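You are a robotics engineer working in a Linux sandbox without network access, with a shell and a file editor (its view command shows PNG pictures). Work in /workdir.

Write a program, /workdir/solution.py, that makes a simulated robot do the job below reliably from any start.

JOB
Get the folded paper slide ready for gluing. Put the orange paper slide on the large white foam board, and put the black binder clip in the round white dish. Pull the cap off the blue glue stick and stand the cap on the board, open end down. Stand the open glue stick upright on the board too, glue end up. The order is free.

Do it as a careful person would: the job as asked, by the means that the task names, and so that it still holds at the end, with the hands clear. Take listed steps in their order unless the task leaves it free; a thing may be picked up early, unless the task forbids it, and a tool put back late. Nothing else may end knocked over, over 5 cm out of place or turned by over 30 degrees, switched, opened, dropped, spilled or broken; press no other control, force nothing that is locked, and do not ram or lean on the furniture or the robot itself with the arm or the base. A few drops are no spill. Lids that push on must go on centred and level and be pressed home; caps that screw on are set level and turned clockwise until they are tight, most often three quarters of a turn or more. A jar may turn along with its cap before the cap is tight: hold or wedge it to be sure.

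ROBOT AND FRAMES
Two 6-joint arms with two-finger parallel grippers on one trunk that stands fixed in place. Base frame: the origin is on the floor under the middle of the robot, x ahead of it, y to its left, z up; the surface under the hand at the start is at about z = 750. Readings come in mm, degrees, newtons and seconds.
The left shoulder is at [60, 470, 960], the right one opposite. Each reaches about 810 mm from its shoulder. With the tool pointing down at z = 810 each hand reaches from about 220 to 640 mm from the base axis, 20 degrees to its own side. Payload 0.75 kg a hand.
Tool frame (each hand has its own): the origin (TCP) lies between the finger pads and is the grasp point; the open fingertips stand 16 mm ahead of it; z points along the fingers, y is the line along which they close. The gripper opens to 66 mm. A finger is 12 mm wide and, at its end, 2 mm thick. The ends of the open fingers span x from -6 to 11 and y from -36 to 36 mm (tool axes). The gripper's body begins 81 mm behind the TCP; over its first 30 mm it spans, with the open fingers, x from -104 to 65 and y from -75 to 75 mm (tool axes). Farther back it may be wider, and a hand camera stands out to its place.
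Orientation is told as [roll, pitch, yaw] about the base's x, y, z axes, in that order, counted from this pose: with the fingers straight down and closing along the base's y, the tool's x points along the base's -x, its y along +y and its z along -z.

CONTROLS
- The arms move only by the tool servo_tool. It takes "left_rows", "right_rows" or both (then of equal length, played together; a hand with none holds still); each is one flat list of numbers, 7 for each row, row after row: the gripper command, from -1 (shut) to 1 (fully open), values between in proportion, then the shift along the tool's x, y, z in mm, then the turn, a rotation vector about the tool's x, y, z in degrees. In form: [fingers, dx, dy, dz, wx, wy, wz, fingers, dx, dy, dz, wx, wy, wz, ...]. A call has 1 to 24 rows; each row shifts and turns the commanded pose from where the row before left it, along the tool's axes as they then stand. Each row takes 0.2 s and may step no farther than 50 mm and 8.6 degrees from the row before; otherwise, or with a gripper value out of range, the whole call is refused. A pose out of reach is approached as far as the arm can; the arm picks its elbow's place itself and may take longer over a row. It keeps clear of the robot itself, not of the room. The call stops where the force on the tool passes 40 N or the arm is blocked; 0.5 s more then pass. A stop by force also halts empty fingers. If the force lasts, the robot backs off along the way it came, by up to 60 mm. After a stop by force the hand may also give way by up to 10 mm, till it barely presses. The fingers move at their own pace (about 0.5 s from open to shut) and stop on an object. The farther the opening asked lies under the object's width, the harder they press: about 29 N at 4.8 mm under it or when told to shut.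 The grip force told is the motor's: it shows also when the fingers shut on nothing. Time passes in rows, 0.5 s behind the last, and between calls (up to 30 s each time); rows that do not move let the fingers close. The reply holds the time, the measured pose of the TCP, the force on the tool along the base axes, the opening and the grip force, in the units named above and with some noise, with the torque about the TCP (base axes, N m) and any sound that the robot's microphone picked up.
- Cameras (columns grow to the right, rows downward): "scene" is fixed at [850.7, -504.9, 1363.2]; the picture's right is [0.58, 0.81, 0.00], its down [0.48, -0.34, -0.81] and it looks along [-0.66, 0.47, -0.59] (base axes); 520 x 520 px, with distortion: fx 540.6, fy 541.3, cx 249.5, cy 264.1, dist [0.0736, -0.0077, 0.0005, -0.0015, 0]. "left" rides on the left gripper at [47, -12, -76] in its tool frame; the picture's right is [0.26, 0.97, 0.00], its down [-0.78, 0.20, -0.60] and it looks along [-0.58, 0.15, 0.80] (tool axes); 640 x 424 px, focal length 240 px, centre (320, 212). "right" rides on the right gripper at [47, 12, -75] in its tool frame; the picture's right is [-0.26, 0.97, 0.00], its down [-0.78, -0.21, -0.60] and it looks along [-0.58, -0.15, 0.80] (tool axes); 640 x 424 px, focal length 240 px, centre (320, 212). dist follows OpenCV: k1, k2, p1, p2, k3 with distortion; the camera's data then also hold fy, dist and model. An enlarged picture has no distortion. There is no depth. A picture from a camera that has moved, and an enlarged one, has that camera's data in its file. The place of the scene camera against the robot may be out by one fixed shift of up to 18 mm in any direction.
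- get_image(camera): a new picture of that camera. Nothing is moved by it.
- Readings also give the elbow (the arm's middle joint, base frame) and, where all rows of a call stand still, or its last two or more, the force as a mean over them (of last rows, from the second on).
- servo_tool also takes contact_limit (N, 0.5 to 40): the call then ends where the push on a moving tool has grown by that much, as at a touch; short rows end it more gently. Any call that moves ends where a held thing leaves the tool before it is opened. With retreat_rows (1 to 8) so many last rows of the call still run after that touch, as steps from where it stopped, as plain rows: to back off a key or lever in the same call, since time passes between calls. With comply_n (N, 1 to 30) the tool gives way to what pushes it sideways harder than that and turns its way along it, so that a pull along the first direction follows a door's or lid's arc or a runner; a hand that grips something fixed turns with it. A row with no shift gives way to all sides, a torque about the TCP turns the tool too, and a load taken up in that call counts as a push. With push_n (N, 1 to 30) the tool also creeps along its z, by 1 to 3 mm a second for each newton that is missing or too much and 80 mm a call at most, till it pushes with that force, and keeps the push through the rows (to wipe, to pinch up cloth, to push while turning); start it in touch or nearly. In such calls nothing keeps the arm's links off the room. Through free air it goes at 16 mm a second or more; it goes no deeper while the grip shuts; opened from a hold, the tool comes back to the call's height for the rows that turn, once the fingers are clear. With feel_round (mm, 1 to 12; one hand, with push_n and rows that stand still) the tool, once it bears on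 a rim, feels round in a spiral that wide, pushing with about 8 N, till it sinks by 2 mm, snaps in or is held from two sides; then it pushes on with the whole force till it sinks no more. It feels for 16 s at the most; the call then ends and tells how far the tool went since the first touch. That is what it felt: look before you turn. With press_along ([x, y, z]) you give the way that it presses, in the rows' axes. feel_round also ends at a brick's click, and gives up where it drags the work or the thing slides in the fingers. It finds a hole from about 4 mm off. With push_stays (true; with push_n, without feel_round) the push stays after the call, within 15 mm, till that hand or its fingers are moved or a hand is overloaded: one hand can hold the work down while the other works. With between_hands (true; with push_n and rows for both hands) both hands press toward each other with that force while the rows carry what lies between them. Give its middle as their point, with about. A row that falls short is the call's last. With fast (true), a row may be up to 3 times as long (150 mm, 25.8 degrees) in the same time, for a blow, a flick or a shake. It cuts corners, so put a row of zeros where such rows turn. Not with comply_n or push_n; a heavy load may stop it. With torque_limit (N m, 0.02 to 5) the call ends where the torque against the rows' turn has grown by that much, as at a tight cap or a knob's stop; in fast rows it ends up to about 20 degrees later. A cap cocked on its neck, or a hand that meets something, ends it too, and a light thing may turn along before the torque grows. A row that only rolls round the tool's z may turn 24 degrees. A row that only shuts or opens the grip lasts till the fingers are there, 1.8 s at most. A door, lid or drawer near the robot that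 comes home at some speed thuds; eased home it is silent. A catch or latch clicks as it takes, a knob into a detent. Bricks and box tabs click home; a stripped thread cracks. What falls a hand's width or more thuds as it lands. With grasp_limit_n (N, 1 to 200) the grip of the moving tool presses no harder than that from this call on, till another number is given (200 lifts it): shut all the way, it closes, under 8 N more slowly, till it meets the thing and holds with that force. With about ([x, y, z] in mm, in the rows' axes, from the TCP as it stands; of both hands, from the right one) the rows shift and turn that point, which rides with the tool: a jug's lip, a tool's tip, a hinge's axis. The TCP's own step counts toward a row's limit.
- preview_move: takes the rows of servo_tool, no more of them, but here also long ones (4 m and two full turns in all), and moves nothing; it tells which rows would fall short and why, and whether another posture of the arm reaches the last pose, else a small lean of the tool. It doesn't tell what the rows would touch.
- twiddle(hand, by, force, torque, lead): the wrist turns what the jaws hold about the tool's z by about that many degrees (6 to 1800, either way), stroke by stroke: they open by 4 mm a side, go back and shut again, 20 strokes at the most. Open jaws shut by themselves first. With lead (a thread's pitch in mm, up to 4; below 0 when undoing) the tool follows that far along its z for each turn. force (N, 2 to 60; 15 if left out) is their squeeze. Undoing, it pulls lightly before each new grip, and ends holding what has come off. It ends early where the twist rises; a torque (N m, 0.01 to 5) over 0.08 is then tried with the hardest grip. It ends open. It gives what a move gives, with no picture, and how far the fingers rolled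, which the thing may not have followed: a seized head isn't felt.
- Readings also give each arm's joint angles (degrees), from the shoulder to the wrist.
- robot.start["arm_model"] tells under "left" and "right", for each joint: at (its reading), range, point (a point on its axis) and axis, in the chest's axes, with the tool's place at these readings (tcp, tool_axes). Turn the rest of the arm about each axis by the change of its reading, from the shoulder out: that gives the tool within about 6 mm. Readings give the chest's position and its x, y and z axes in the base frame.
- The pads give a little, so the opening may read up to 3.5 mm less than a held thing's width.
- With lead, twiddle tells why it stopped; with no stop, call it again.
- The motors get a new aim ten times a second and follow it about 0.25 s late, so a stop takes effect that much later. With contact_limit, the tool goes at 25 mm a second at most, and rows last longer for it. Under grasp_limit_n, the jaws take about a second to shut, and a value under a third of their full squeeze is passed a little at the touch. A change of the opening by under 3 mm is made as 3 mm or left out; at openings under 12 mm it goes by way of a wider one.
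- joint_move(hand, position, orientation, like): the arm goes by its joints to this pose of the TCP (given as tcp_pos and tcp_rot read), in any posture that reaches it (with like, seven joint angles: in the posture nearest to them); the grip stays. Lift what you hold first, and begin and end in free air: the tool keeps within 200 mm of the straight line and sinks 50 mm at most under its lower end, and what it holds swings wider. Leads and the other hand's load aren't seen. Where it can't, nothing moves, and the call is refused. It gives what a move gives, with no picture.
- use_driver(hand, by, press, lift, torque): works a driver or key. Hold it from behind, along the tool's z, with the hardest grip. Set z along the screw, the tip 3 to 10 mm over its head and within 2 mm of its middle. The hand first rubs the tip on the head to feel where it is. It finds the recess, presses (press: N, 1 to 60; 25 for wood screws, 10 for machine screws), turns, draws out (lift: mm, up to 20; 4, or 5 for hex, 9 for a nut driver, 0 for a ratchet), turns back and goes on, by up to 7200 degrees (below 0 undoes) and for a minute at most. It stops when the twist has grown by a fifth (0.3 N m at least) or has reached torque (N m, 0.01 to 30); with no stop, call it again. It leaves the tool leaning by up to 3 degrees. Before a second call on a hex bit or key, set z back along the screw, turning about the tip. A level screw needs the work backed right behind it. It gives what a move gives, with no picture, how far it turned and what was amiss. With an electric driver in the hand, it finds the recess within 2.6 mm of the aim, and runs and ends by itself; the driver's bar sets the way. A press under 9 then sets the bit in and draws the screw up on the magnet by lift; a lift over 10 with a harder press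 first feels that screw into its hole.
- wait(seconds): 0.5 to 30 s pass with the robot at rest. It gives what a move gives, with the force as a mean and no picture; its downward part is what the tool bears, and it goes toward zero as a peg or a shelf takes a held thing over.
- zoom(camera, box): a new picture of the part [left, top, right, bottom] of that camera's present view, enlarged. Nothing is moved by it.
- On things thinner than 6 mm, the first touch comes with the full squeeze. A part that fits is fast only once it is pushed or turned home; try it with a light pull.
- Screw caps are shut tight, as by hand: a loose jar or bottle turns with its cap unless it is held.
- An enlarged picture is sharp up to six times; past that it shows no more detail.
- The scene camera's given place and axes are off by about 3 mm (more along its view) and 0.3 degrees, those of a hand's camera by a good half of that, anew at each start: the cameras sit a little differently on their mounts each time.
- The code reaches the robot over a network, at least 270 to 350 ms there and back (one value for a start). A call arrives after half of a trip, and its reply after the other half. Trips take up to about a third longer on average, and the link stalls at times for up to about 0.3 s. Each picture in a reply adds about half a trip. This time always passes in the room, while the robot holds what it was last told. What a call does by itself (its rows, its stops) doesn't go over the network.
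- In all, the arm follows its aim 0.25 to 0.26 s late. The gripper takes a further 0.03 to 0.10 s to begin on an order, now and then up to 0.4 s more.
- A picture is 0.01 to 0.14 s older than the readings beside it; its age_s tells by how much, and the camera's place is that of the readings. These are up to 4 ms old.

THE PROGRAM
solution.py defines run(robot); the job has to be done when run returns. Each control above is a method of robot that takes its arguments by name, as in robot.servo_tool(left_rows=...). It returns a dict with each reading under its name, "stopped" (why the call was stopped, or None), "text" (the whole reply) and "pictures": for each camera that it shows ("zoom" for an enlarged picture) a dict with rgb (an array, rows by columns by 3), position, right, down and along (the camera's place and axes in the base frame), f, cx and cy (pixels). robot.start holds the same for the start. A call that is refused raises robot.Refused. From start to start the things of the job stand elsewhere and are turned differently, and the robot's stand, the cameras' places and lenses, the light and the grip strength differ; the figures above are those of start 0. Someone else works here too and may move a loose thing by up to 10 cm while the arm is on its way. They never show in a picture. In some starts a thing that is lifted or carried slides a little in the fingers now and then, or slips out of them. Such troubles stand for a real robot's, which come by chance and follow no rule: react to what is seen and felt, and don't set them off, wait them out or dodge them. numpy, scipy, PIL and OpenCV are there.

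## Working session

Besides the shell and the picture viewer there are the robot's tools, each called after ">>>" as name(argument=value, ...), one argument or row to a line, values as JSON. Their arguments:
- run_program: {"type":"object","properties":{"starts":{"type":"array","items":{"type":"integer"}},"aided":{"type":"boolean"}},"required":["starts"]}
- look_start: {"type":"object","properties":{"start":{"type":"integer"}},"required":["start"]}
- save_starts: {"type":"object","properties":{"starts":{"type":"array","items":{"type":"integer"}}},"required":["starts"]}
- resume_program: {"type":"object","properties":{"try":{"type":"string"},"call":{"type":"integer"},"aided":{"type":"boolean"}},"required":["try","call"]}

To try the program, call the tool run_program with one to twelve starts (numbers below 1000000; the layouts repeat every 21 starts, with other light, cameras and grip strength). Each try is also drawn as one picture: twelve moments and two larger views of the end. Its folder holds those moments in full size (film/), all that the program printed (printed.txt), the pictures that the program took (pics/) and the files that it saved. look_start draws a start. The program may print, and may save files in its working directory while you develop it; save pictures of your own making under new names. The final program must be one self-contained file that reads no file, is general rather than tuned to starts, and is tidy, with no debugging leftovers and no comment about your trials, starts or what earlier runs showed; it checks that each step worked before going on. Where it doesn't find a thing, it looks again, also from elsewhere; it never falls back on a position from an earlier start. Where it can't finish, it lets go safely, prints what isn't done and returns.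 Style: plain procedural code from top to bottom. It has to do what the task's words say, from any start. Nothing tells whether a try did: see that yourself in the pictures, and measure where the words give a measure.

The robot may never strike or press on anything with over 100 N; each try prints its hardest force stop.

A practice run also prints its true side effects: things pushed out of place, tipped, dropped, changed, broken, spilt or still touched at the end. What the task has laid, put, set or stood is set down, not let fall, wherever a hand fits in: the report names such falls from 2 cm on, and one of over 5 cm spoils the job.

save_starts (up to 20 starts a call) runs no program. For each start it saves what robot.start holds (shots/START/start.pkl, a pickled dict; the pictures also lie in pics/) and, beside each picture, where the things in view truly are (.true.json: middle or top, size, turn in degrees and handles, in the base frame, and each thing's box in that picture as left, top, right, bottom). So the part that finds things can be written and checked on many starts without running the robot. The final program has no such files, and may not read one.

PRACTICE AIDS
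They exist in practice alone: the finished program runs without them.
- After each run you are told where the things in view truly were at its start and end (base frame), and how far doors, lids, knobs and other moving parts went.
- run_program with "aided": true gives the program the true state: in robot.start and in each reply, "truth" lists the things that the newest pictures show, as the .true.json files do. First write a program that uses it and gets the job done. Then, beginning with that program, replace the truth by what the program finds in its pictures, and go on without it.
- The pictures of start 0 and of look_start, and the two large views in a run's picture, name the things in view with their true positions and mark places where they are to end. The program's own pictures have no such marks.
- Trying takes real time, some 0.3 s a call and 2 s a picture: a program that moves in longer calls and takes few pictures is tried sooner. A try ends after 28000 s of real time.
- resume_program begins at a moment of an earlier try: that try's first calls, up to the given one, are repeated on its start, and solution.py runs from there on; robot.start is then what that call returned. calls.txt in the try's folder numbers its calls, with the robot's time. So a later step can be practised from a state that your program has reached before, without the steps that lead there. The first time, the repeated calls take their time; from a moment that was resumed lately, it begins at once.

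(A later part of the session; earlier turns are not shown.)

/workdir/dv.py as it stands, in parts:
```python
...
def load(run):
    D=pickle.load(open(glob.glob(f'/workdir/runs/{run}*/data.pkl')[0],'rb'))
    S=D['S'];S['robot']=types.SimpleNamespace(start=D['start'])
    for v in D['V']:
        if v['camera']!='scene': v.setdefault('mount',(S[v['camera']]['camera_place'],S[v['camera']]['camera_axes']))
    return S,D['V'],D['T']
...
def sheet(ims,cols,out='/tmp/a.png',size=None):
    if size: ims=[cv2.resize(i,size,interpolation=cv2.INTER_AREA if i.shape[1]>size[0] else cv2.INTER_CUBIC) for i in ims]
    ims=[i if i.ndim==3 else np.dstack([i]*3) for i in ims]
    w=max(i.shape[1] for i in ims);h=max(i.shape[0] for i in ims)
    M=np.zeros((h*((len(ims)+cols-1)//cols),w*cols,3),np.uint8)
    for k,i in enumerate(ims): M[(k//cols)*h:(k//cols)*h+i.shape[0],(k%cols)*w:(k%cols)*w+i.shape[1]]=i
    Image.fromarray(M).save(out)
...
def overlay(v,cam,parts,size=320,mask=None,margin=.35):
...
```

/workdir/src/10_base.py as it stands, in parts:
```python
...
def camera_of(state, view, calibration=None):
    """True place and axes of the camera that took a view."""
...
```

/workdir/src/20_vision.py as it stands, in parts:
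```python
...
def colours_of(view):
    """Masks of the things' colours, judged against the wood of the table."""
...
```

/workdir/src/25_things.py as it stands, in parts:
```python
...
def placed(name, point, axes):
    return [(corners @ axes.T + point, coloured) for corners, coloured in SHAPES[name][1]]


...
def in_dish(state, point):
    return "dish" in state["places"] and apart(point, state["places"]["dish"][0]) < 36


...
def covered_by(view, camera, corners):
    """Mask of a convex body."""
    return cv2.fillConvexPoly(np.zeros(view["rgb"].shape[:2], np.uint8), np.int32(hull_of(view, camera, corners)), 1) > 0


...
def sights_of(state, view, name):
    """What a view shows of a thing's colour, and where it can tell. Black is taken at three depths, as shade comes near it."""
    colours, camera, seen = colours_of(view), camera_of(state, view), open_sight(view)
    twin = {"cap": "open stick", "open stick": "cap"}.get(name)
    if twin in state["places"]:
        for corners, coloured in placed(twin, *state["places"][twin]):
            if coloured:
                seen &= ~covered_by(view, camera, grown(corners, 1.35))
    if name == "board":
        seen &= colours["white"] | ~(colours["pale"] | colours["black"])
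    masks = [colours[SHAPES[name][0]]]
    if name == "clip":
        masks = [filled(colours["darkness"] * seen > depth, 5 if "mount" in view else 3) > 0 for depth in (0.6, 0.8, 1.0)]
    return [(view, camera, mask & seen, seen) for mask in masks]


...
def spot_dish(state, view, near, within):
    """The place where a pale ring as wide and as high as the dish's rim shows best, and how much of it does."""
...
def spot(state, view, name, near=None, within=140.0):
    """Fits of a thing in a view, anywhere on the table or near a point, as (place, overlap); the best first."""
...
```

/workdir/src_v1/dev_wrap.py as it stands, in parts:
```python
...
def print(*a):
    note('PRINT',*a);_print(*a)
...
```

>>> run_program(
  starts=[1,6,7,8,9,10,13,14],
)

```text
start 1: the program ran to its end; ended at 388 s after 220 calls; force stops 0; side effects: none; picture: runs/014_start1/film.png
truly, at the start (base frame, mm): paper slide middle [556.0, 13.0, 761.0], its own corners [[500.0, 58.0, 758.0], [485.0, 23.0, 758.0], [594.0, -18.0, 750.0], [605.0, 7.0, 750.0]], 75% lying open; foam base board top [370.0, 150.0, 755.0], turned -90.0 degrees; binder clip middle [580.0, -67.0, 758.0], turned 158.0 degrees; ramekin middle [344.0, -186.0, 773.0], turned 91.0 degrees; glue stick middle [430.0, -80.0, 791.0], turned -90.0 degrees; glue stick cap middle [430.0, -80.0, 822.0], turned -90.0 degrees; foam base board middle [370.0, 150.0, 752.0], turned -90.0 degrees; blue glue stick knob middle [430.0, -80.0, 756.0], turned to -0.0 degrees (shut 0.0, open 720.0); black binder clip upper wire middle [574.0, -65.0, 766.0], turned to -0.0 degrees (shut 0.0, open 160.0); black binder clip lower wire middle [569.0, -63.0, 751.0], turned to -0.0 degrees (shut 0.0, open 160.0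); black binder clip jaw middle [582.0, -68.0, 758.0], turned to -0.0 degrees (shut 0.0, open 38.0); paper swim ring middle [593.0, -152.0, 750.0], its own corners [[582.0, -141.0, 750.0], [582.0, -163.0, 750.0], [604.0, -163.0, 750.0], [604.0, -141.0, 750.0]], 100% lying open; paper air bed middle [596.0, -148.0, 750.0], its own corners [[580.0, -143.0, 750.0], [586.0, -162.0, 750.0], [616.0, -151.0, 750.0], [610.0, -133.0, 750.0]], 100% lying open
truly, at the end (base frame, mm): paper slide middle [381.0, 201.0, 766.0], its own corners [[323.0, 242.0, 763.0], [310.0, 206.0, 763.0], [421.0, 173.0, 755.0], [430.0, 199.0, 755.0]], 74% lying open; foam base board top [371.0, 150.0, 755.0], turned -90.0 degrees; binder clip middle [335.0, -190.0, 766.0], turned 170.0 degrees; ramekin middle [344.0, -186.0, 773.0], turned 91.0 degrees; glue stick middle [374.0, 74.0, 796.0], turned -68.0 degrees; paper swim ring middle [480.0, -435.0, 750.0], its own corners [[469.0, -424.0, 750.0], [469.0, -446.0, 750.0], [491.0, -446.0, 750.0], [491.0, -424.0, 750.0]], 100% lying open; paper swim ring middle [485.0, -365.0, 750.0], its own corners [[474.0, -354.0, 750.0], [474.0, -376.0, 750.0], [496.0, -376.0, 750.0], [496.0, -354.0, 750.0]], 100% lying open; black binder clip upper wire middle [328.0, -189.0, 774.0], turned to -0.0 degrees (shut 0.0, open 160.0); black binder clip jaw middle [337.0, -191.0, 766.0], turned to -0.0 degrees (shut 0.0, open 38.0); black binder clip lower wire middle [323.0, -188.0, 759.0], turned to -0.0 degrees (shut 0.0, open 160.0); wooden parasol stand middle [550.0, -395.0, 763.0], turned -90.0 degrees; craft paper sheet middle [562.0, 435.0, 750.0], its own corners [[461.0, 514.0, 750.0], [453.0, 367.0, 750.0], [663.0, 355.0, 750.0], [671.0, 503.0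, 750.0]], 100% lying open; foam base board middle [371.0, 150.0, 752.0], turned -90.0 degrees; glue stick cap middle [371.0, 121.0, 766.0], turned -70.0 degrees; craft paper sheet middle [565.0, 605.0, 750.0], its own corners [[458.0, 675.0, 751.0], [463.0, 527.0, 750.0], [673.0, 535.0, 750.0], [667.0, 682.0, 750.0]], 100% lying open; blue glue stick glue middle [374.0, 74.0, 805.0], slid to 0.0 (shut 0.0, open 8.0)
truly, parts that move: blue glue stick knob turns from 0 (shut) to 720 (open) degrees: -0 at the start, -0 to -0 on the way, 0 at the end; black binder clip upper wire turns from 0 (shut) to 160 (open) degrees: -0 at the start, -0 to -0 on the way, -0 at the end; black binder clip lower wire turns from 0 (shut) to 160 (open) degrees: -0 at the start, -0 to 0.1 on the way, -0 at the end; black binder clip jaw turns from 0 (shut) to 38 (open) degrees: -0 at the start, -0 to -0 on the way, -0 at the end; blue glue stick glue slides from 0 (shut) to 8 (open) mm: 0 at the start, 0 to 0 on the way, 0 at the end
all done

start 6: the program ran to its end; ended at 968 s after 462 calls; force stops 0; side effects: none; picture: runs/014_start6/film.png
truly, at the start (base frame, mm): paper slide middle [506.0, 113.0, 761.0], its own corners [[450.0, 158.0, 758.0], [435.0, 123.0, 758.0], [544.0, 82.0, 750.0], [555.0, 107.0, 750.0]], 75% lying open; foam base board top [320.0, 250.0, 755.0], turned -90.0 degrees; binder clip middle [519.0, 46.0, 758.0], turned -44.0 degrees; ramekin middle [405.0, -73.0, 773.0], turned -102.0 degrees; glue stick middle [380.0, 20.0, 791.0], turned -90.0 degrees; glue stick cap middle [380.0, 20.0, 822.0], turned -90.0 degrees; blue glue stick knob middle [380.0, 20.0, 756.0], turned to -0.0 degrees (shut 0.0, open 720.0);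 foam base board middle [320.0, 250.0, 752.0], turned -90.0 degrees; black binder clip upper wire middle [524.0, 41.0, 766.0], turned to -0.0 degrees (shut 0.0, open 160.0); black binder clip jaw middle [518.0, 47.0, 758.0], turned to -0.0 degrees (shut 0.0, open 38.0); paper swim ring middle [543.0, -52.0, 750.0], its own corners [[532.0, -41.0, 750.0], [532.0, -63.0, 750.0], [554.0, -63.0, 750.0], [554.0, -41.0, 750.0]], 100% lying open; paper air bed middle [546.0, -48.0, 750.0], its own corners [[530.0, -43.0, 750.0], [536.0, -62.0, 750.0], [566.0, -51.0, 750.0], [560.0, -33.0, 750.0]], 100% lying open; paper swim ring middle [435.0, -265.0, 750.0], its own corners [[424.0, -254.0, 750.0], [424.0, -276.0, 750.0], [446.0, -276.0, 750.0], [446.0, -254.0, 750.0]], 100% lying open
truly, at the end (base frame, mm): paper slide middle [333.0, 302.0, 766.0], its own corners [[275.0, 343.0, 763.0], [262.0, 306.0, 763.0], [373.0, 273.0, 755.0], [382.0, 299.0, 755.0]], 74% lying open; foam base board top [321.0, 250.0, 755.0], turned -90.0 degrees; ramekin middle [405.0, -72.0, 773.0], turned -102.0 degrees; glue stick middle [322.0, 171.0, 796.0], turned -87.0 degrees; foam base board middle [321.0, 250.0, 752.0], turned -90.0 degrees; paper swim ring middle [430.0, -335.0, 750.0], its own corners [[419.0, -324.0, 750.0], [419.0, -346.0, 750.0], [441.0, -346.0, 750.0], [441.0, -324.0, 750.0]], 100% lying open; glue stick cap middle [320.0, 218.0, 766.0], turned -88.0 degrees; blue glue stick glue middle [322.0, 171.0, 805.0], slid to -0.0 (shut 0.0, open 8.0); paper swim ring middle [435.0, -265.0, 750.0], its own corners [[424.0, -254.0, 750.0], [424.0, -276.0, 750.0], [446.0, -276.0, 750.0], [446.0, -254.0, 750.0]], 100% lying open; craft paper sheet middle [512.0, 535.0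, 750.0], its own corners [[411.0, 614.0, 750.0], [403.0, 467.0, 750.0], [613.0, 456.0, 750.0], [621.0, 603.0, 750.0]], 100% lying open; blue glue stick knob middle [322.0, 171.0, 761.0], turned to -0.0 degrees (shut 0.0, open 720.0); wooden parasol stand middle [500.0, -295.0, 763.0], turned -90.0 degrees; hot glue rod middle [647.0, -452.0, 868.0], slid to 0.0 (shut 0.0, open 45.0); glue gun switch middle [653.0, -491.0, 889.0], slid to 0.0 (shut 0.0, open 8.0); paper pool middle [618.0, 335.0, 767.0], turned -80.0 degrees; hot glue gun middle [660.0, -540.0, 818.0], turned -82.0 degrees
truly, parts that move: blue glue stick knob turns from 0 (shut) to 720 (open) degrees: -0 at the start, -0 to -0 on the way, -0 at the end; black binder clip upper wire turns from 0 (shut) to 160 (open) degrees: -0 at the start, -0 to -0 on the way, -0 at the end; black binder clip jaw turns from 0 (shut) to 38 (open) degrees: -0 at the start, -0 to -0 on the way, -0 at the end; black binder clip lower wire turns from 0 (shut) to 160 (open) degrees: -0 at the start, -0 to 0.1 on the way, -0 at the end; glue gun switch slides from 0 (shut) to 8 (open) mm: 0 at the start, 0 to 0 on the way, 0 at the end; hot glue rod slides from 0 (shut) to 45 (open) mm: 0 at the start, 0 to 0 on the way, 0 at the end; glue gun trigger slides from 0 (shut) to 10 (open) mm: -0 at the start, -0 to -0 on the way, -0 at the end; blue glue stick glue slides from 0 (shut) to 8 (open) mm: -0 at the start, -0 to -0 on the way, -0 at the end
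the clip is not to be found
the clip is not to be found
the clip is not to be found
the clip is not to be found
the clip is not to be found
the clip is not to be found
not done: putting the clip in the dish

start 7: the program ran to its end; ended at 1021 s after 491 calls; force stops 0; side effects: none; picture: runs/014_start7/film.png
truly, at the start (base frame, mm): paper slide middle [506.0, 113.0, 761.0], its own corners [[450.0, 158.0, 758.0], [435.0, 123.0, 758.0], [544.0, 82.0, 750.0], [555.0, 107.0, 750.0]], 75% lying open; foam base board top [320.0, 250.0, 755.0], turned -90.0 degrees; binder clip middle [521.0, 27.0, 758.0], turned -79.0 degrees; ramekin middle [317.0, -243.0, 773.0], turned 88.0 degrees; glue stick middle [380.0, 20.0, 791.0], turned -90.0 degrees; glue stick cap middle [380.0, 20.0, 822.0], turned -90.0 degrees; blue glue stick knob middle [380.0, 20.0, 756.0], turned to -0.0 degrees (shut 0.0, open 720.0); foam base board middle [320.0, 250.0, 752.0], turned -90.0 degrees; black binder clip upper wire middle [522.0, 20.0, 766.0], turned to -0.0 degrees (shut 0.0, open 160.0); paper swim ring middle [435.0, -265.0, 750.0], its own corners [[424.0, -254.0, 750.0], [424.0, -276.0, 750.0], [446.0, -276.0, 750.0], [446.0, -254.0, 750.0]], 100% lying open; black binder clip jaw middle [521.0, 29.0, 758.0], turned to -0.0 degrees (shut 0.0, open 38.0); paper swim ring middle [543.0, -52.0, 750.0], its own corners [[532.0, -41.0, 750.0], [532.0, -63.0, 750.0], [554.0, -63.0, 750.0], [554.0, -41.0, 750.0]], 100% lying open; black binder clip lower wire middle [523.0, 15.0, 751.0], turned to -0.0 degrees (shut 0.0, open 160.0); paper air bed middle [546.0, -48.0, 750.0], its own corners [[530.0, -43.0, 750.0], [536.0, -62.0, 750.0], [566.0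, -51.0, 750.0], [560.0, -33.0, 750.0]], 100% lying open; paper pool middle [619.0, 335.0, 767.0], turned -80.0 degrees; wooden parasol stand middle [500.0, -295.0, 763.0], turned -90.0 degrees
truly, at the end (base frame, mm): paper slide middle [329.0, 298.0, 766.0], its own corners [[272.0, 341.0, 763.0], [258.0, 305.0, 763.0], [368.0, 268.0, 755.0], [379.0, 294.0, 755.0]], 74% lying open; foam base board top [320.0, 250.0, 755.0], turned -90.0 degrees; binder clip middle [322.0, -249.0, 766.0], turned -89.0 degrees; ramekin middle [317.0, -243.0, 773.0], turned 88.0 degrees; glue stick middle [323.0, 165.0, 796.0], turned -93.0 degrees; black binder clip upper wire middle [322.0, -255.0, 774.0], turned to -0.0 degrees (shut 0.0, open 160.0); black binder clip jaw middle [322.0, -247.0, 766.0], turned to -0.0 degrees (shut 0.0, open 38.0); paper swim ring middle [430.0, -335.0, 750.0], its own corners [[419.0, -324.0, 750.0], [419.0, -346.0, 750.0], [441.0, -346.0, 750.0], [441.0, -324.0, 750.0]], 100% lying open; foam base board middle [320.0, 250.0, 752.0], turned -90.0 degrees; glue stick cap middle [320.0, 219.0, 766.0], turned -97.0 degrees; blue glue stick glue middle [323.0, 165.0, 805.0], slid to 0.0 (shut 0.0, open 8.0); paper swim ring middle [435.0, -265.0, 750.0], its own corners [[424.0, -254.0, 750.0], [424.0, -276.0, 750.0], [446.0, -276.0, 750.0], [446.0, -254.0, 750.0]], 100% lying open; craft paper sheet middle [512.0, 535.0, 750.0], its own corners [[411.0, 614.0, 750.0], [403.0, 467.0, 750.0], [613.0, 455.0, 750.0], [621.0, 603.0, 750.0]], 100% lying open; wooden parasol stand middle [500.0, -295.0, 763.0], turned -90.0 degrees; blue glue stick knob middle [323.0, 165.0, 761.0], turned to 0.2 degrees (shut 0.0, open 720.0); hot glue rod middle [647.0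, -452.0, 868.0], slid to 0.0 (shut 0.0, open 45.0)
truly, parts that move: blue glue stick knob turns from 0 (shut) to 720 (open) degrees: -0 at the start, -0 to 0.3 on the way, 0.2 at the end; black binder clip upper wire turns from 0 (shut) to 160 (open) degrees: -0 at the start, -0 to -0 on the way, -0 at the end; black binder clip jaw turns from 0 (shut) to 38 (open) degrees: -0 at the start, -0 to -0 on the way, -0 at the end; black binder clip lower wire turns from 0 (shut) to 160 (open) degrees: -0 at the start, -0 to 0.1 on the way, -0 at the end; hot glue rod slides from 0 (shut) to 45 (open) mm: 0 at the start, 0 to 0 on the way, 0 at the end; glue gun switch slides from 0 (shut) to 8 (open) mm: 0 at the start, 0 to 0 on the way, 0 at the end; glue gun trigger slides from 0 (shut) to 10 (open) mm: -0 at the start, -0 to -0 on the way, -0 at the end; blue glue stick glue slides from 0 (shut) to 8 (open) mm: 0 at the start, 0 to 0 on the way, 0 at the end
the clip is not to be found
the clip is not to be found
the clip is not to be found
the clip is not to be found
the clip is not to be found
the clip is not to be found
the clip is not to be found
not done: putting the clip in the dish

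start 8: the program ran to its end; ended at 409 s after 240 calls; force stops 0; side effects: none; picture: runs/014_start8/film.png
truly, at the start (base frame, mm): paper slide middle [506.0, 13.0, 761.0], its own corners [[450.0, 58.0, 758.0], [435.0, 23.0, 758.0], [544.0, -18.0, 750.0], [555.0, 7.0, 750.0]], 75% lying open; foam base board top [320.0, 150.0, 755.0], turned -90.0 degrees; binder clip middle [462.0, -89.0, 758.0], turned -90.0 degrees; ramekin middle [284.0, -242.0, 773.0], turned 63.0 degrees; glue stick middle [380.0, -80.0, 791.0], turned -90.0 degrees; glue stick cap middle [380.0, -80.0, 822.0], turned -90.0 degrees; foam base board middle [320.0, 150.0, 752.0], turned -90.0 degrees; blue glue stick knob middle [380.0, -80.0, 756.0], turned to -0.0 degrees (shut 0.0, open 720.0); black binder clip upper wire middle [462.0, -96.0, 766.0], turned to -0.0 degrees (shut 0.0, open 160.0); black binder clip jaw middle [462.0, -87.0, 758.0], turned to -0.0 degrees (shut 0.0, open 38.0); black binder clip lower wire middle [462.0, -101.0, 751.0], turned to -0.0 degrees (shut 0.0, open 160.0)
truly, at the end (base frame, mm): paper slide middle [327.0, 201.0, 766.0], its own corners [[269.0, 243.0, 763.0], [256.0, 207.0, 763.0], [367.0, 172.0, 755.0], [376.0, 198.0, 755.0]], 73% lying open; foam base board top [321.0, 149.0, 755.0], turned -90.0 degrees; binder clip middle [286.0, -243.0, 766.0], turned -92.0 degrees; ramekin middle [284.0, -242.0, 773.0], turned 63.0 degrees; glue stick middle [326.0, 73.0, 796.0], turned -69.0 degrees; paper swim ring middle [430.0, -435.0, 750.0], its own corners [[419.0, -424.0, 750.0], [419.0, -446.0, 750.0], [441.0, -446.0, 750.0], [441.0, -424.0, 750.0]], 100% lying open; black binder clip upper wire middle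 [286.0, -249.0, 774.0], turned to -0.0 degrees (shut 0.0, open 160.0); paper swim ring middle [435.0, -365.0, 750.0], its own corners [[424.0, -354.0, 750.0], [424.0, -376.0, 750.0], [446.0, -376.0, 750.0], [446.0, -354.0, 750.0]], 100% lying open; black binder clip lower wire middle [286.0, -255.0, 759.0], turned to -0.0 degrees (shut 0.0, open 160.0); black binder clip jaw middle [287.0, -241.0, 766.0], turned to -0.0 degrees (shut 0.0, open 38.0); wooden parasol stand middle [500.0, -395.0, 763.0], turned -90.0 degrees; craft paper sheet middle [512.0, 435.0, 750.0], its own corners [[411.0, 514.0, 750.0], [403.0, 367.0, 750.0], [613.0, 355.0, 750.0], [621.0, 503.0, 750.0]], 100% lying open; craft paper sheet middle [515.0, 605.0, 750.0], its own corners [[408.0, 675.0, 751.0], [413.0, 527.0, 750.0], [623.0, 535.0, 750.0], [617.0, 682.0, 750.0]], 100% lying open; foam base board middle [321.0, 149.0, 752.0], turned -90.0 degrees; glue stick cap middle [321.0, 116.0, 766.0], turned -71.0 degrees; hot glue rod middle [647.0, -552.0, 868.0], slid to 0.0 (shut 0.0, open 45.0)
truly, parts that move: blue glue stick knob turns from 0 (shut) to 720 (open) degrees: -0 at the start, -0 to 0.1 on the way, 0 at the end; black binder clip upper wire turns from 0 (shut) to 160 (open) degrees: -0 at the start, -0 to -0 on the way, -0 at the end; black binder clip jaw turns from 0 (shut) to 38 (open) degrees: -0 at the start, -0 to -0 on the way, -0 at the end; black binder clip lower wire turns from 0 (shut) to 160 (open) degrees: -0 at the start, -0 to 0.1 on the way, -0 at the end; hot glue rod slides from 0 (shut) to 45 (open) mm: 0 at the start, 0 to 0 on the way, 0 at the end; glue gun switch slides from 0 (shut) to 8 (open) mm: 0 at the start, 0 to 0 on the way, 0 at the end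; blue glue stick glue slides from 0 (shut) to 8 (open) mm: -0 at the start, -0 to -0 on the way, -0 at the end
all done

start 9: the program ran to its end; ended at 466 s after 276 calls; force stops 0; side effects: none; picture: runs/014_start9/film.png
truly, at the start (base frame, mm): paper slide middle [506.0, 113.0, 761.0], its own corners [[450.0, 158.0, 758.0], [435.0, 123.0, 758.0], [544.0, 82.0, 750.0], [555.0, 107.0, 750.0]], 75% lying open; foam base board top [320.0, 250.0, 755.0], turned -90.0 degrees; ramekin middle [285.0, -251.0, 773.0], turned -163.0 degrees; glue stick middle [380.0, 20.0, 791.0], turned -90.0 degrees; glue stick cap middle [380.0, 20.0, 822.0], turned -90.0 degrees; blue glue stick knob middle [380.0, 20.0, 756.0], turned to -0.0 degrees (shut 0.0, open 720.0); black binder clip upper wire middle [520.0, 32.0, 766.0], turned to -0.0 degrees (shut 0.0, open 160.0); black binder clip jaw middle [513.0, 37.0, 758.0], turned to -0.0 degrees (shut 0.0, open 38.0); paper swim ring middle [543.0, -52.0, 750.0], its own corners [[532.0, -41.0, 750.0], [532.0, -63.0, 750.0], [554.0, -63.0, 750.0], [554.0, -41.0, 750.0]], 100% lying open; paper air bed middle [546.0, -48.0, 750.0], its own corners [[530.0, -43.0, 750.0], [536.0, -62.0, 750.0], [566.0, -51.0, 750.0], [560.0, -33.0, 750.0]], 100% lying open; foam base board middle [320.0, 250.0, 752.0], turned -90.0 degrees; paper swim ring middle [435.0, -265.0, 750.0], its own corners [[424.0, -254.0, 750.0], [424.0, -276.0, 750.0], [446.0, -276.0, 750.0], [446.0, -254.0, 750.0]], 100% lying open; paper parasol middle [612.0, -76.0, 774.0], turned -75.0 degrees; wooden parasol stand middle [500.0, -295.0, 763.0], turned -90.0 degrees; paper swim ring middle [430.0, -335.0, 750.0], its own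 corners [[419.0, -324.0, 750.0], [419.0, -346.0, 750.0], [441.0, -346.0, 750.0], [441.0, -324.0, 750.0]], 100% lying open
truly, at the end (base frame, mm): paper slide middle [327.0, 298.0, 766.0], its own corners [[271.0, 343.0, 763.0], [256.0, 307.0, 763.0], [365.0, 266.0, 755.0], [376.0, 291.0, 755.0]], 74% lying open; foam base board top [321.0, 250.0, 755.0], turned -90.0 degrees; binder clip middle [285.0, -248.0, 766.0], turned -33.0 degrees; ramekin middle [285.0, -250.0, 773.0], turned -163.0 degrees; glue stick middle [323.0, 173.0, 796.0], turned -89.0 degrees; black binder clip upper wire middle [291.0, -252.0, 774.0], turned to -0.0 degrees (shut 0.0, open 160.0); black binder clip jaw middle [284.0, -247.0, 766.0], turned to -0.0 degrees (shut 0.0, open 38.0); black binder clip lower wire middle [295.0, -255.0, 759.0], turned to -0.0 degrees (shut 0.0, open 160.0); paper swim ring middle [430.0, -335.0, 750.0], its own corners [[419.0, -324.0, 750.0], [419.0, -346.0, 750.0], [441.0, -346.0, 750.0], [441.0, -324.0, 750.0]], 100% lying open; foam base board middle [321.0, 250.0, 752.0], turned -90.0 degrees; glue stick cap middle [321.0, 220.0, 766.0], turned -90.0 degrees; blue glue stick glue middle [323.0, 173.0, 805.0], slid to 0.0 (shut 0.0, open 8.0); paper swim ring middle [435.0, -265.0, 750.0], its own corners [[424.0, -254.0, 750.0], [424.0, -276.0, 750.0], [446.0, -276.0, 750.0], [446.0, -254.0, 750.0]], 100% lying open; craft paper sheet middle [512.0, 535.0, 750.0], its own corners [[411.0, 614.0, 750.0], [403.0, 467.0, 750.0], [613.0, 456.0, 750.0], [621.0, 603.0, 750.0]], 100% lying open; wooden parasol stand middle [500.0, -295.0, 763.0], turned -90.0 degrees; blue glue stick knob middle [323.0, 173.0, 761.0], turned to 0.1 degrees (shut 0.0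, open 720.0)
truly, parts that move: blue glue stick knob turns from 0 (shut) to 720 (open) degrees: -0 at the start, -0 to 0.2 on the way, 0.1 at the end; black binder clip upper wire turns from 0 (shut) to 160 (open) degrees: -0 at the start, -0 to -0 on the way, -0 at the end; black binder clip jaw turns from 0 (shut) to 38 (open) degrees: -0 at the start, -0 to -0 on the way, -0 at the end; black binder clip lower wire turns from 0 (shut) to 160 (open) degrees: -0 at the start, -0 to 0.1 on the way, -0 at the end; glue gun switch slides from 0 (shut) to 8 (open) mm: 0 at the start, 0 to 0 on the way, 0 at the end; hot glue rod slides from 0 (shut) to 45 (open) mm: 0 at the start, 0 to 0 on the way, 0 at the end; glue gun trigger slides from 0 (shut) to 10 (open) mm: -0 at the start, -0 to -0 on the way, -0 at the end; blue glue stick glue slides from 0 (shut) to 8 (open) mm: 0 at the start, 0 to 0 on the way, 0 at the end
all done

start 10: the program ran to its end; ended at 422 s after 237 calls; force stops 0; side effects: none; picture: runs/014_start10/film.png
truly, at the start (base frame, mm): paper slide middle [506.0, 63.0, 761.0], its own corners [[450.0, 108.0, 758.0], [435.0, 73.0, 758.0], [544.0, 32.0, 750.0], [555.0, 57.0, 750.0]], 75% lying open; foam base board top [320.0, 200.0, 755.0], turned -90.0 degrees; binder clip middle [497.0, -30.0, 758.0], turned -104.0 degrees; ramekin middle [331.0, -339.0, 773.0], turned 16.0 degrees; glue stick middle [380.0, -30.0, 791.0], turned -90.0 degrees; glue stick cap middle [380.0, -30.0, 822.0], turned -90.0 degrees; foam base board middle [320.0, 200.0, 752.0], turned -90.0 degrees; blue glue stick knob middle [380.0, -30.0, 756.0], turned to -0.0 degrees (shut 0.0, open 720.0); black binder clip upper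 wire middle [495.0, -36.0, 766.0], turned to -0.0 degrees (shut 0.0, open 160.0); black binder clip jaw middle [497.0, -28.0, 758.0], turned to -0.0 degrees (shut 0.0, open 38.0); paper swim ring middle [435.0, -315.0, 750.0], its own corners [[424.0, -304.0, 750.0], [424.0, -326.0, 750.0], [446.0, -326.0, 750.0], [446.0, -304.0, 750.0]], 100% lying open; paper swim ring middle [543.0, -102.0, 750.0], its own corners [[532.0, -91.0, 750.0], [532.0, -113.0, 750.0], [554.0, -113.0, 750.0], [554.0, -91.0, 750.0]], 100% lying open; paper air bed middle [546.0, -98.0, 750.0], its own corners [[530.0, -93.0, 750.0], [536.0, -112.0, 750.0], [566.0, -101.0, 750.0], [560.0, -83.0, 750.0]], 100% lying open; wooden parasol stand middle [500.0, -345.0, 763.0], turned -90.0 degrees; paper swim ring middle [430.0, -385.0, 750.0], its own corners [[419.0, -374.0, 750.0], [419.0, -396.0, 750.0], [441.0, -396.0, 750.0], [441.0, -374.0, 750.0]], 100% lying open; paper parasol middle [612.0, -126.0, 774.0], turned -75.0 degrees
truly, at the end (base frame, mm): paper slide middle [328.0, 252.0, 766.0], its own corners [[270.0, 293.0, 763.0], [257.0, 257.0, 763.0], [368.0, 223.0, 755.0], [377.0, 250.0, 755.0]], 74% lying open; foam base board top [320.0, 201.0, 755.0], turned -90.0 degrees; binder clip middle [332.0, -342.0, 766.0], turned -104.0 degrees; ramekin middle [331.0, -339.0, 773.0], turned 16.0 degrees; glue stick middle [322.0, 124.0, 796.0], turned -89.0 degrees; black binder clip upper wire middle [330.0, -348.0, 774.0], turned to -0.0 degrees (shut 0.0, open 160.0); black binder clip jaw middle [333.0, -340.0, 766.0], turned to -0.0 degrees (shut 0.0, open 38.0); black binder clip lower wire middle [329.0, -353.0, 759.0], turned to -0.0 degrees (shut 0.0, open 160.0); paper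 swim ring middle [430.0, -385.0, 750.0], its own corners [[419.0, -374.0, 750.0], [419.0, -396.0, 750.0], [441.0, -396.0, 750.0], [441.0, -374.0, 750.0]], 100% lying open; paper swim ring middle [435.0, -315.0, 750.0], its own corners [[424.0, -304.0, 750.0], [424.0, -326.0, 750.0], [446.0, -326.0, 750.0], [446.0, -304.0, 750.0]], 100% lying open; wooden parasol stand middle [500.0, -345.0, 763.0], turned -90.0 degrees; craft paper sheet middle [512.0, 485.0, 750.0], its own corners [[411.0, 564.0, 750.0], [403.0, 417.0, 750.0], [613.0, 406.0, 750.0], [621.0, 553.0, 750.0]], 100% lying open; foam base board middle [320.0, 201.0, 752.0], turned -90.0 degrees; glue stick cap middle [320.0, 175.0, 766.0], turned -91.0 degrees; blue glue stick glue middle [322.0, 124.0, 805.0], slid to 0.0 (shut 0.0, open 8.0); hot glue rod middle [647.0, -502.0, 868.0], slid to 0.0 (shut 0.0, open 45.0)
truly, parts that move: blue glue stick knob turns from 0 (shut) to 720 (open) degrees: -0 at the start, -0 to -0 on the way, 0 at the end; black binder clip upper wire turns from 0 (shut) to 160 (open) degrees: -0 at the start, -0 to -0 on the way, -0 at the end; black binder clip jaw turns from 0 (shut) to 38 (open) degrees: -0 at the start, -0 to -0 on the way, -0 at the end; black binder clip lower wire turns from 0 (shut) to 160 (open) degrees: -0 at the start, -0 to 0.1 on the way, -0 at the end; glue gun switch slides from 0 (shut) to 8 (open) mm: 0 at the start, 0 to 0 on the way, 0 at the end; hot glue rod slides from 0 (shut) to 45 (open) mm: 0 at the start, 0 to 0 on the way, 0 at the end; glue gun trigger slides from 0 (shut) to 10 (open) mm: -0 at the start, -0 to -0 on the way, -0 at the end; blue glue stick glue slides from 0 (shut) to 8 (open) mm: 0 at the start, 0 to 0 on the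 way, 0 at the end
all done

start 13: the program ran to its end; ended at 483 s after 275 calls; force stops 0; side effects: none; picture: runs/014_start13/film.png
truly, at the start (base frame, mm): paper slide middle [506.0, 63.0, 761.0], its own corners [[450.0, 108.0, 758.0], [435.0, 73.0, 758.0], [544.0, 32.0, 750.0], [555.0, 57.0, 750.0]], 75% lying open; foam base board top [320.0, 200.0, 755.0], turned -90.0 degrees; binder clip middle [603.0, 135.0, 758.0], turned -70.0 degrees; ramekin middle [246.0, -256.0, 773.0], turned 125.0 degrees; glue stick middle [380.0, -30.0, 791.0], turned -90.0 degrees; glue stick cap middle [380.0, -30.0, 822.0], turned -90.0 degrees; foam base board middle [320.0, 200.0, 752.0], turned -90.0 degrees; blue glue stick knob middle [380.0, -30.0, 756.0], turned to -0.0 degrees (shut 0.0, open 720.0); paper swim ring middle [543.0, -102.0, 750.0], its own corners [[532.0, -91.0, 750.0], [532.0, -113.0, 750.0], [554.0, -113.0, 750.0], [554.0, -91.0, 750.0]], 100% lying open; paper air bed middle [546.0, -98.0, 750.0], its own corners [[530.0, -93.0, 750.0], [536.0, -112.0, 750.0], [566.0, -101.0, 750.0], [560.0, -83.0, 750.0]], 100% lying open; black binder clip upper wire middle [605.0, 129.0, 766.0], turned to -0.0 degrees (shut 0.0, open 160.0); black binder clip jaw middle [602.0, 137.0, 758.0], turned to -0.0 degrees (shut 0.0, open 38.0); paper swim ring middle [435.0, -315.0, 750.0], its own corners [[424.0, -304.0, 750.0], [424.0, -326.0, 750.0], [446.0, -326.0, 750.0], [446.0, -304.0, 750.0]], 100% lying open; paper pool middle [619.0, 285.0, 767.0], turned -80.0 degrees; paper parasol middle [612.0, -126.0, 774.0], turned -75.0 degrees; wooden parasol stand middle [500.0, -345.0, 763.0], turned -90.0 degrees
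truly, at the end (base frame, mm): paper slide middle [324.0, 253.0, 766.0], its own corners [[265.0, 294.0, 763.0], [252.0, 257.0, 763.0], [363.0, 224.0, 755.0], [373.0, 250.0, 755.0]], 73% lying open; foam base board top [314.0, 201.0, 755.0], turned -90.0 degrees; binder clip middle [251.0, -253.0, 766.0], turned -71.0 degrees; ramekin middle [248.0, -254.0, 773.0], turned 124.0 degrees; glue stick middle [315.0, 118.0, 796.0], turned -90.0 degrees; black binder clip upper wire middle [253.0, -259.0, 774.0], turned to -0.0 degrees (shut 0.0, open 160.0); paper swim ring middle [430.0, -385.0, 750.0], its own corners [[419.0, -374.0, 750.0], [419.0, -396.0, 750.0], [441.0, -396.0, 750.0], [441.0, -374.0, 750.0]], 100% lying open; black binder clip lower wire middle [255.0, -264.0, 759.0], turned to -0.0 degrees (shut 0.0, open 160.0); black binder clip jaw middle [250.0, -251.0, 766.0], turned to -0.0 degrees (shut 0.0, open 38.0); paper swim ring middle [435.0, -315.0, 750.0], its own corners [[424.0, -304.0, 750.0], [424.0, -326.0, 750.0], [446.0, -326.0, 750.0], [446.0, -304.0, 750.0]], 100% lying open; wooden parasol stand middle [500.0, -345.0, 763.0], turned -90.0 degrees; craft paper sheet middle [512.0, 485.0, 750.0], its own corners [[411.0, 564.0, 750.0], [403.0, 417.0, 750.0], [613.0, 405.0, 750.0], [621.0, 553.0, 750.0]], 100% lying open; foam base board middle [314.0, 201.0, 752.0], turned -90.0 degrees; glue stick cap middle [316.0, 174.0, 766.0], turned -91.0 degrees; blue glue stick glue middle [315.0, 118.0, 805.0], slid to -0.0 (shut 0.0, open 8.0); hot glue rod middle [647.0, -502.0, 868.0], slid to 0.0 (shut 0.0, open 45.0)
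truly, parts that move: blue glue stick knob turns from 0 (shut) to 720 (open) degrees: -0 at the start, -0 to -0 on the way, 0 at the end; black binder clip upper wire turns from 0 (shut) to 160 (open) degrees: -0 at the start, -0 to -0 on the way, -0 at the end; black binder clip jaw turns from 0 (shut) to 38 (open) degrees: -0 at the start, -0 to -0 on the way, -0 at the end; black binder clip lower wire turns from 0 (shut) to 160 (open) degrees: -0 at the start, -0 to 0.1 on the way, -0 at the end; hot glue rod slides from 0 (shut) to 45 (open) mm: 0 at the start, 0 to 0 on the way, 0 at the end; glue gun switch slides from 0 (shut) to 8 (open) mm: 0 at the start, 0 to 0 on the way, 0 at the end; glue gun trigger slides from 0 (shut) to 10 (open) mm: -0 at the start, -0 to -0 on the way, -0 at the end; blue glue stick glue slides from 0 (shut) to 8 (open) mm: -0 at the start, -0 to -0 on the way, -0 at the end
all done

start 14: the program ran to its end; ended at 449 s after 247 calls; force stops 0; side effects: none; picture: runs/014_start14/film.png
truly, at the start (base frame, mm): paper slide middle [506.0, 113.0, 761.0], its own corners [[450.0, 158.0, 758.0], [435.0, 123.0, 758.0], [544.0, 82.0, 750.0], [555.0, 107.0, 750.0]], 75% lying open; foam base board top [320.0, 250.0, 755.0], turned -90.0 degrees; binder clip middle [494.0, 20.0, 758.0], turned -24.0 degrees; ramekin middle [314.0, -80.0, 773.0], turned 72.0 degrees; glue stick middle [380.0, 20.0, 791.0], turned -90.0 degrees; glue stick cap middle [380.0, 20.0, 822.0], turned -90.0 degrees; blue glue stick knob middle [380.0, 20.0, 756.0], turned to -0.0 degrees (shut 0.0, open 720.0); black binder clip upper wire middle [500.0, 17.0, 766.0], turned to -0.0 degrees (shut 0.0, open 160.0); black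 binder clip jaw middle [492.0, 21.0, 758.0], turned to -0.0 degrees (shut 0.0, open 38.0); paper swim ring middle [543.0, -52.0, 750.0], its own corners [[532.0, -41.0, 750.0], [532.0, -63.0, 750.0], [554.0, -63.0, 750.0], [554.0, -41.0, 750.0]], 100% lying open; paper air bed middle [546.0, -48.0, 750.0], its own corners [[530.0, -43.0, 750.0], [536.0, -62.0, 750.0], [566.0, -51.0, 750.0], [560.0, -33.0, 750.0]], 100% lying open; foam base board middle [320.0, 250.0, 752.0], turned -90.0 degrees; paper swim ring middle [435.0, -265.0, 750.0], its own corners [[424.0, -254.0, 750.0], [424.0, -276.0, 750.0], [446.0, -276.0, 750.0], [446.0, -254.0, 750.0]], 100% lying open; paper parasol middle [612.0, -76.0, 774.0], turned -75.0 degrees; wooden parasol stand middle [500.0, -295.0, 763.0], turned -90.0 degrees; paper swim ring middle [430.0, -335.0, 750.0], its own corners [[419.0, -324.0, 750.0], [419.0, -346.0, 750.0], [441.0, -346.0, 750.0], [441.0, -324.0, 750.0]], 100% lying open
truly, at the end (base frame, mm): paper slide middle [328.0, 298.0, 766.0], its own corners [[272.0, 342.0, 763.0], [257.0, 307.0, 763.0], [366.0, 267.0, 755.0], [377.0, 293.0, 755.0]], 75% lying open; foam base board top [321.0, 250.0, 755.0], turned -90.0 degrees; binder clip middle [315.0, -78.0, 766.0], turned -54.0 degrees; ramekin middle [314.0, -80.0, 773.0], turned 72.0 degrees; glue stick middle [322.0, 169.0, 796.0], turned -90.0 degrees; paper swim ring middle [430.0, -335.0, 750.0], its own corners [[419.0, -324.0, 750.0], [419.0, -346.0, 750.0], [441.0, -346.0, 750.0], [441.0, -324.0, 750.0]], 100% lying open; foam base board middle [321.0, 250.0, 752.0], turned -90.0 degrees; glue stick cap middle [319.0, 224.0, 766.0], turned -91.0 degrees; blue glue stick glue middle [322.0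, 169.0, 805.0], slid to -0.0 (shut 0.0, open 8.0); craft paper sheet middle [512.0, 535.0, 750.0], its own corners [[411.0, 614.0, 750.0], [403.0, 467.0, 750.0], [613.0, 455.0, 750.0], [621.0, 603.0, 750.0]], 100% lying open; wooden parasol stand middle [500.0, -295.0, 763.0], turned -90.0 degrees; blue glue stick knob middle [322.0, 169.0, 761.0], turned to 0.0 degrees (shut 0.0, open 720.0); hot glue rod middle [647.0, -452.0, 868.0], slid to 0.0 (shut 0.0, open 45.0); glue gun switch middle [653.0, -491.0, 889.0], slid to 0.0 (shut 0.0, open 8.0); hot glue gun middle [660.0, -540.0, 818.0], turned -82.0 degrees; glue gun trigger middle [658.0, -529.0, 831.0], slid to -0.0 (shut 0.0, open 10.0)
truly, parts that move: blue glue stick knob turns from 0 (shut) to 720 (open) degrees: -0 at the start, -0 to -0 on the way, 0 at the end; black binder clip upper wire turns from 0 (shut) to 160 (open) degrees: -0 at the start, -0 to -0 on the way, -0 at the end; black binder clip jaw turns from 0 (shut) to 38 (open) degrees: -0 at the start, -0 to -0 on the way, -0 at the end; black binder clip lower wire turns from 0 (shut) to 160 (open) degrees: -0 at the start, -0 to 0.1 on the way, -0 at the end; hot glue rod slides from 0 (shut) to 45 (open) mm: 0 at the start, 0 to 0 on the way, 0 at the end; glue gun switch slides from 0 (shut) to 8 (open) mm: 0 at the start, 0 to 0 on the way, 0 at the end; glue gun trigger slides from 0 (shut) to 10 (open) mm: -0 at the start, -0 to -0 on the way, -0 at the end; blue glue stick glue slides from 0 (shut) to 8 (open) mm: -0 at the start, -0 to -0 on the way, -0 at the end
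all done
```

```bash
cd /workdir && for k in 6 7; do echo == $k; awk '/\(.dish.,\)/{f=1} f' runs/014_start$k/log.txt | head -$([ $k = 6 ] && echo 26 || echo 16) | cut -c1-130; done; for k in 1 6 7 8 9 10 13 14; do echo $k $(grep -E '^[0-9]+ v[0-9]+ [0-9]+ -?[0-9]' runs/014_start$k/log.txt | awk '{printf "%s:%s ",$3,$4}'); done
```

```text
== 6
281 v42 ('dish',) [412. -70. 773.] dish [411. -69. 750.] y0 up1.0 0.94
290 v43 ('clip',) [522.5  48.1 753.9] clip [523.7  48.7 750. ] y137 up1.0 0.91
290 v43 plan clip left [520.9  51.5 771.6] [ 0.25 -0.23 -0.94]
298 v44 left 110.00 clip [521.5  50.4 750. ] y-43 up1.0 0.89
302 v45 left 45.00 clip [521.6  50.6 750. ] y-43 up1.0 0.92
313 v45 gripped 30.70 [ 1.2 -1.9  4.2]
313 v45 carry clip [340.   0. 750.] [ 0.25 -0.23 -0.94]
327 v48 down [ 0.6 -0.1 -2. ]
342 v51 ('dish',) [411. -69. 773.] dish [411. -69. 750.] y0 up1.0 0.94
353 v52 ('clip',) [336.6   2.4 752.4] clip [339.4  -0.8 750. ] y138 up1.0 0.97
353 v52 plan clip right [335.7   2.6 770. ] [ 0.  0. -1.]
372 v53 right 110.00 clip [339.1   0.1 750. ] y-43 up1.0 0.97
375 v54 right 45.00 clip [339.1   0.1 750. ] y-43 up1.0 0.96
382 v54 gripped 30.70 [0.8 1.6 0.2]
382 v54 carry clip [411. -69. 750.] [ 0.  0. -1.]
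389 v56 dish [410. -68. 750.] y0 up1.0 0.99
394 v57 down [0.4 0.6 3.3]
411 v60 ('dish',) [411. -69. 773.] dish [411. -68. 750.] y0 up1.0 0.93
413 v61 ('clip',) [413.6 -72.  764.8] clip [429.4 -69.5 758. ] y51 up1.0 0.23
423 v63 ('clip',) [413.1 -74.7 761.9] clip [429.7 -70.4 758. ] y55 up1.0 0.23
455 v68 ('clip',) [422.7 -79.7 761.9] clip [430.3 -69.  758. ] y49 up1.0 0.27
467 v70 ('clip',) [569.1 272.9 753.9] clip [555.7 324.9 750. ] y-149 up1.0 0.10
476 v71 ('clip',) [418.  -71.3 761.9] clip [430.2 -69.6 758. ] y53 up1.0 0.14
483 v73 ('clip',) [415.9 -71.1 761.9] clip [430.6 -70.1 758. ] y55 up1.0 0.21
492 v75 PRINT the clip is not to be found
501 v77 ('dish',) [411. -68. 773.] dish [412. -68. 750.] y0 up1.0 0.94
== 7
279 v42 ('dish',) [ 320. -240.  773.] dish [ 318. -241.  750.] y0 up1.0 1.00
287 v43 ('clip',) [522.5  29.3 753.9] clip [522.7  24.4 750. ] y100 up1.0 0.90
287 v43 plan clip right [520.6  19.6 772.8] [ 0.11  0.64 -0.76]
301 v44 right 110.00 clip [522.2  27.9 750. ] y-79 up1.0 0.92
306 v45 right 45.00 clip [522.1  28.6 750. ] y-78 up1.0 0.88
313 v45 gripped 31.00 [ 0.46  0.56 -0.55]
313 v45 carry clip [ 318. -241.  750.] [ 0.  0. -1.]
323 v47 dish [ 318. -240.  750.] y0 up1.0 0.89
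329 v48 down [1.4 1.  2. ]
346 v51 ('dish',) [ 318. -241.  773.] dish [ 319. -240.  750.] y0 up1.0 1.00
348 v52 ('clip',) [ 319.5 -248.9  771.7] clip [ 331.  -251.9  758. ] y59 up1.0 0.24
356 v54 ('clip',) [ 320.  -243.9  761.9] clip [ 332.  -252.4  758. ] y52 up1.0 0.33
371 v57 ('clip',) [574.3 258.  753.9] clip [558.3 326.5 750. ] y-14 up1.0 0.07
379 v58 ('clip',) [ 324.4 -261.6  761.9] clip [ 331.3 -251.7  758. ] y62 up1.0 0.30
406 v62 ('clip',) [568.7 268.1 753.9] clip [556.8 331.7 750. ] y-16 up1.0 0.07
424 v65 PRINT the clip is not to be found
1 6:-0.10 9:-0.05 12:-0.04 15:-0.39 18:-0.34 21:4.24 24:8.03 27:20.31
6 6:-0.10 9:0.10 12:0.13 15:5.92 18:8.94 21:15.86
7 6:-0.08 9:0.21 12:1.17 15:3.81 18:5.11 21:6.84 24:7.75 27:10.59 30:19.23
8 6:-0.09 9:0.02 12:0.02 15:7.79 18:16.60
9 6:0.09 9:0.35 12:0.20 15:0.40 18:9.34 21:13.87 24:17.03
10 6:0.13 9:0.24 12:0.33 15:0.52 18:0.51 21:7.17 24:9.02 27:10.73 30:17.09
13 6:0.21 9:0.45 12:0.51 15:0.55 18:0.64 21:0.41 24:11.37 27:16.84
14 6:-0.04 9:-0.03 12:0.07 15:14.50 18:17.99
```

```bash
cd /workdir && cat > /tmp/t.py <<'EOF'
exec(open('dv.py').read())
note=lambda *a:None
ims=[];ims2=[]
for run,i in (('014_start6',61),('014_start6',63),('014_start7',52),('014_start7',54),('013_start3',62)):
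    S,V,T=load(run);v=V[i];S['calibration']=v['cal'];S['places']=dict(v['places'])
    cam=camera_of(S,v);parts=placed('dish',*S['places']['dish']);d=colours_of(v)['darkness']
    ims.append(overlay(v,cam,parts,250,margin=.1))
    v2=dict(v);v2['rgb']=cv2.applyColorMap(np.uint8(np.clip(d/2,0,1)*255),cv2.COLORMAP_TURBO)[...,::-1].copy()
    ims2.append(overlay(v2,cam,parts,250,margin=.1))
    m=covered_by(v,cam,parts[0][0]);print(np.percentile(d[m],[50,70,80,85,90,93,96,99]))
sheet(ims+ims2,5)
EOF
python /tmp/t.py
```

```text
[0.06 0.4  0.63 0.8  0.94 1.08 1.39 1.57]
[0.08 0.41 0.64 0.8  0.97 1.11 1.44 1.59]
[0.11 0.26 0.44 0.59 0.95 1.14 1.34 1.55]
[0.11 0.26 0.43 0.59 0.94 1.18 1.34 1.55]
[0.14 0.52 0.72 0.79 0.87 0.97 1.34 1.58]
```

View /tmp/a.png

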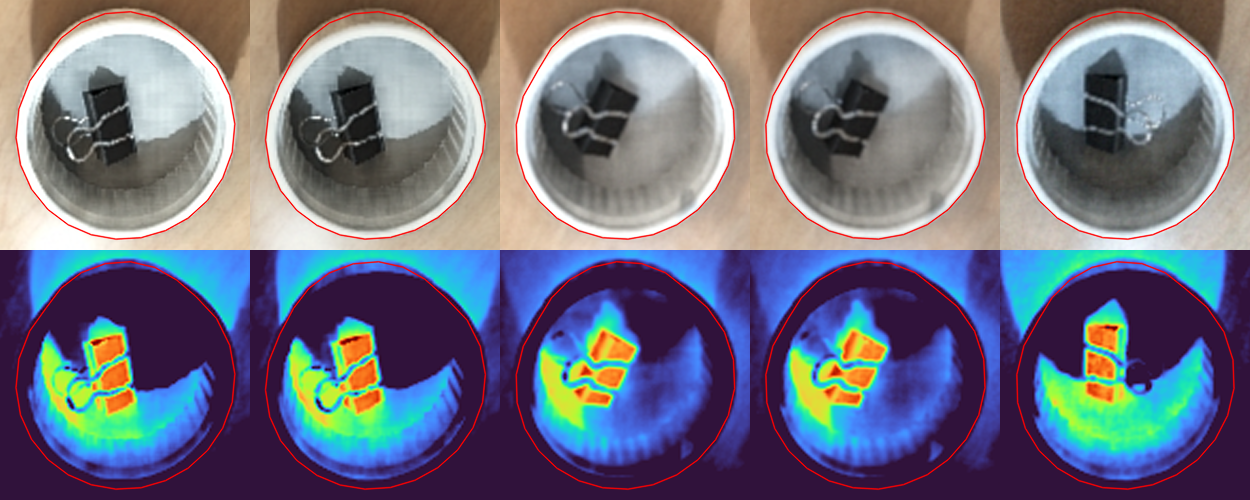

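```bash
cd /workdir && sed -i 's/for depth in (0.6, 0.8, 1.0)\]/for depth in BLACK_DEPTHS]/; s/Black is taken at three depths/Black is taken at several depths/' src/25_things.py && sed -i 's/^WORK_BOX = .*/&\nBLACK_DEPTHS = (0.6, 0.8, 1.0, 1.2)/' src/25_things.py && cat > /tmp/t2.py <<'EOF'
exec(open('dv.py').read())
import re,os
note=lambda *a:None
for run in sorted(glob.glob('runs/01[2-9]_*')):
    run=os.path.basename(run);S,V,T=load(run+'/../'+run);full=False;res={False:[],True:[]}
    last=''
    for l in open('runs/%s/log.txt'%run):
        if ' dish [' in l and "('dish',)" not in l and 'survey' not in l: last='over'
        if ' down ' in l and last=='over': full=True
        m=re.match(r"\d+ v(\d+) \('(dish|clip)',\) \[(.*?)\]",l)
        if not m or len(res[full])>5: continue
        v=V[int(m[1])];S['calibration']=v['cal'];S['places']=dict(v['places'])
        if m[2]=='dish': S['places']['dish']=spot_dish(S,v,np.array(m[3].split(),float),30)[0]
        elif not in_dish(S,np.array(m[3].split(),float)): continue
        f=spot(S,v,'clip',S['places']['dish'][0],45)
        res[full].append(round(float(f[0][1]),2) if f else 0)
    print(run,'empty',res[False],'full',res[True])
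EOF
sed -i "s#glob.glob(f'/workdir/runs/{run}\*/data.pkl')\[0\]#(glob.glob(f'/workdir/runs/{run}/data.pkl')+glob.glob(f'/workdir/runs/{run}*/data.pkl'))[0]#" dv.py; sed -i "s#load(run+'/../'+run)#load(run)#" /tmp/t2.py; python /tmp/t2.py
```

```text
012_start0 empty [0] full [0.8, 0.84, 0.86, 0.82, 0.83]
013_start1 empty [0.25, 0.3, 0.26, 0.26, 0.32, 0.27] full []
013_start2 empty [0.19] full [0.92, 0.92, 0.92, 0.91, 0.94, 0.93]
013_start3 empty [0.31, 0.26] full [0.75, 0.73, 0.79, 0.73, 0.75, 0.75]
013_start4 empty [0.33] full [0.94, 0.89, 0.89, 0.91]
013_start5 empty [0.43, 0.45] full [0.92, 0.93, 0.93, 0.91, 0.93]
013_start6 empty [0.43, 0.33, 0.11, 0, 0, 0] full []
014_start1 empty [0.32] full [0.92, 0.92, 0.9, 0.88]
014_start10 empty [0.4] full [0.92, 0.93, 0.92, 0.93]
014_start13 empty [0, 0] full [0.95, 0.95, 0.95, 0.95]
014_start14 empty [0.09, 0.16] full [0.89, 0.89, 0.88, 0.9]
014_start6 empty [0.32, 0.36] full [0.82, 0.78, 0.79, 0.77, 0.82, 0.77]
014_start7 empty [0.44] full [0.85, 0.87, 0.8, 0.86, 0.83, 0.85]
014_start8 empty [0.4] full [0.94, 0.94, 0.93, 0.93]
014_start9 empty [0.39, 0.42] full [0.94, 0.9, 0.94, 0.94]
```

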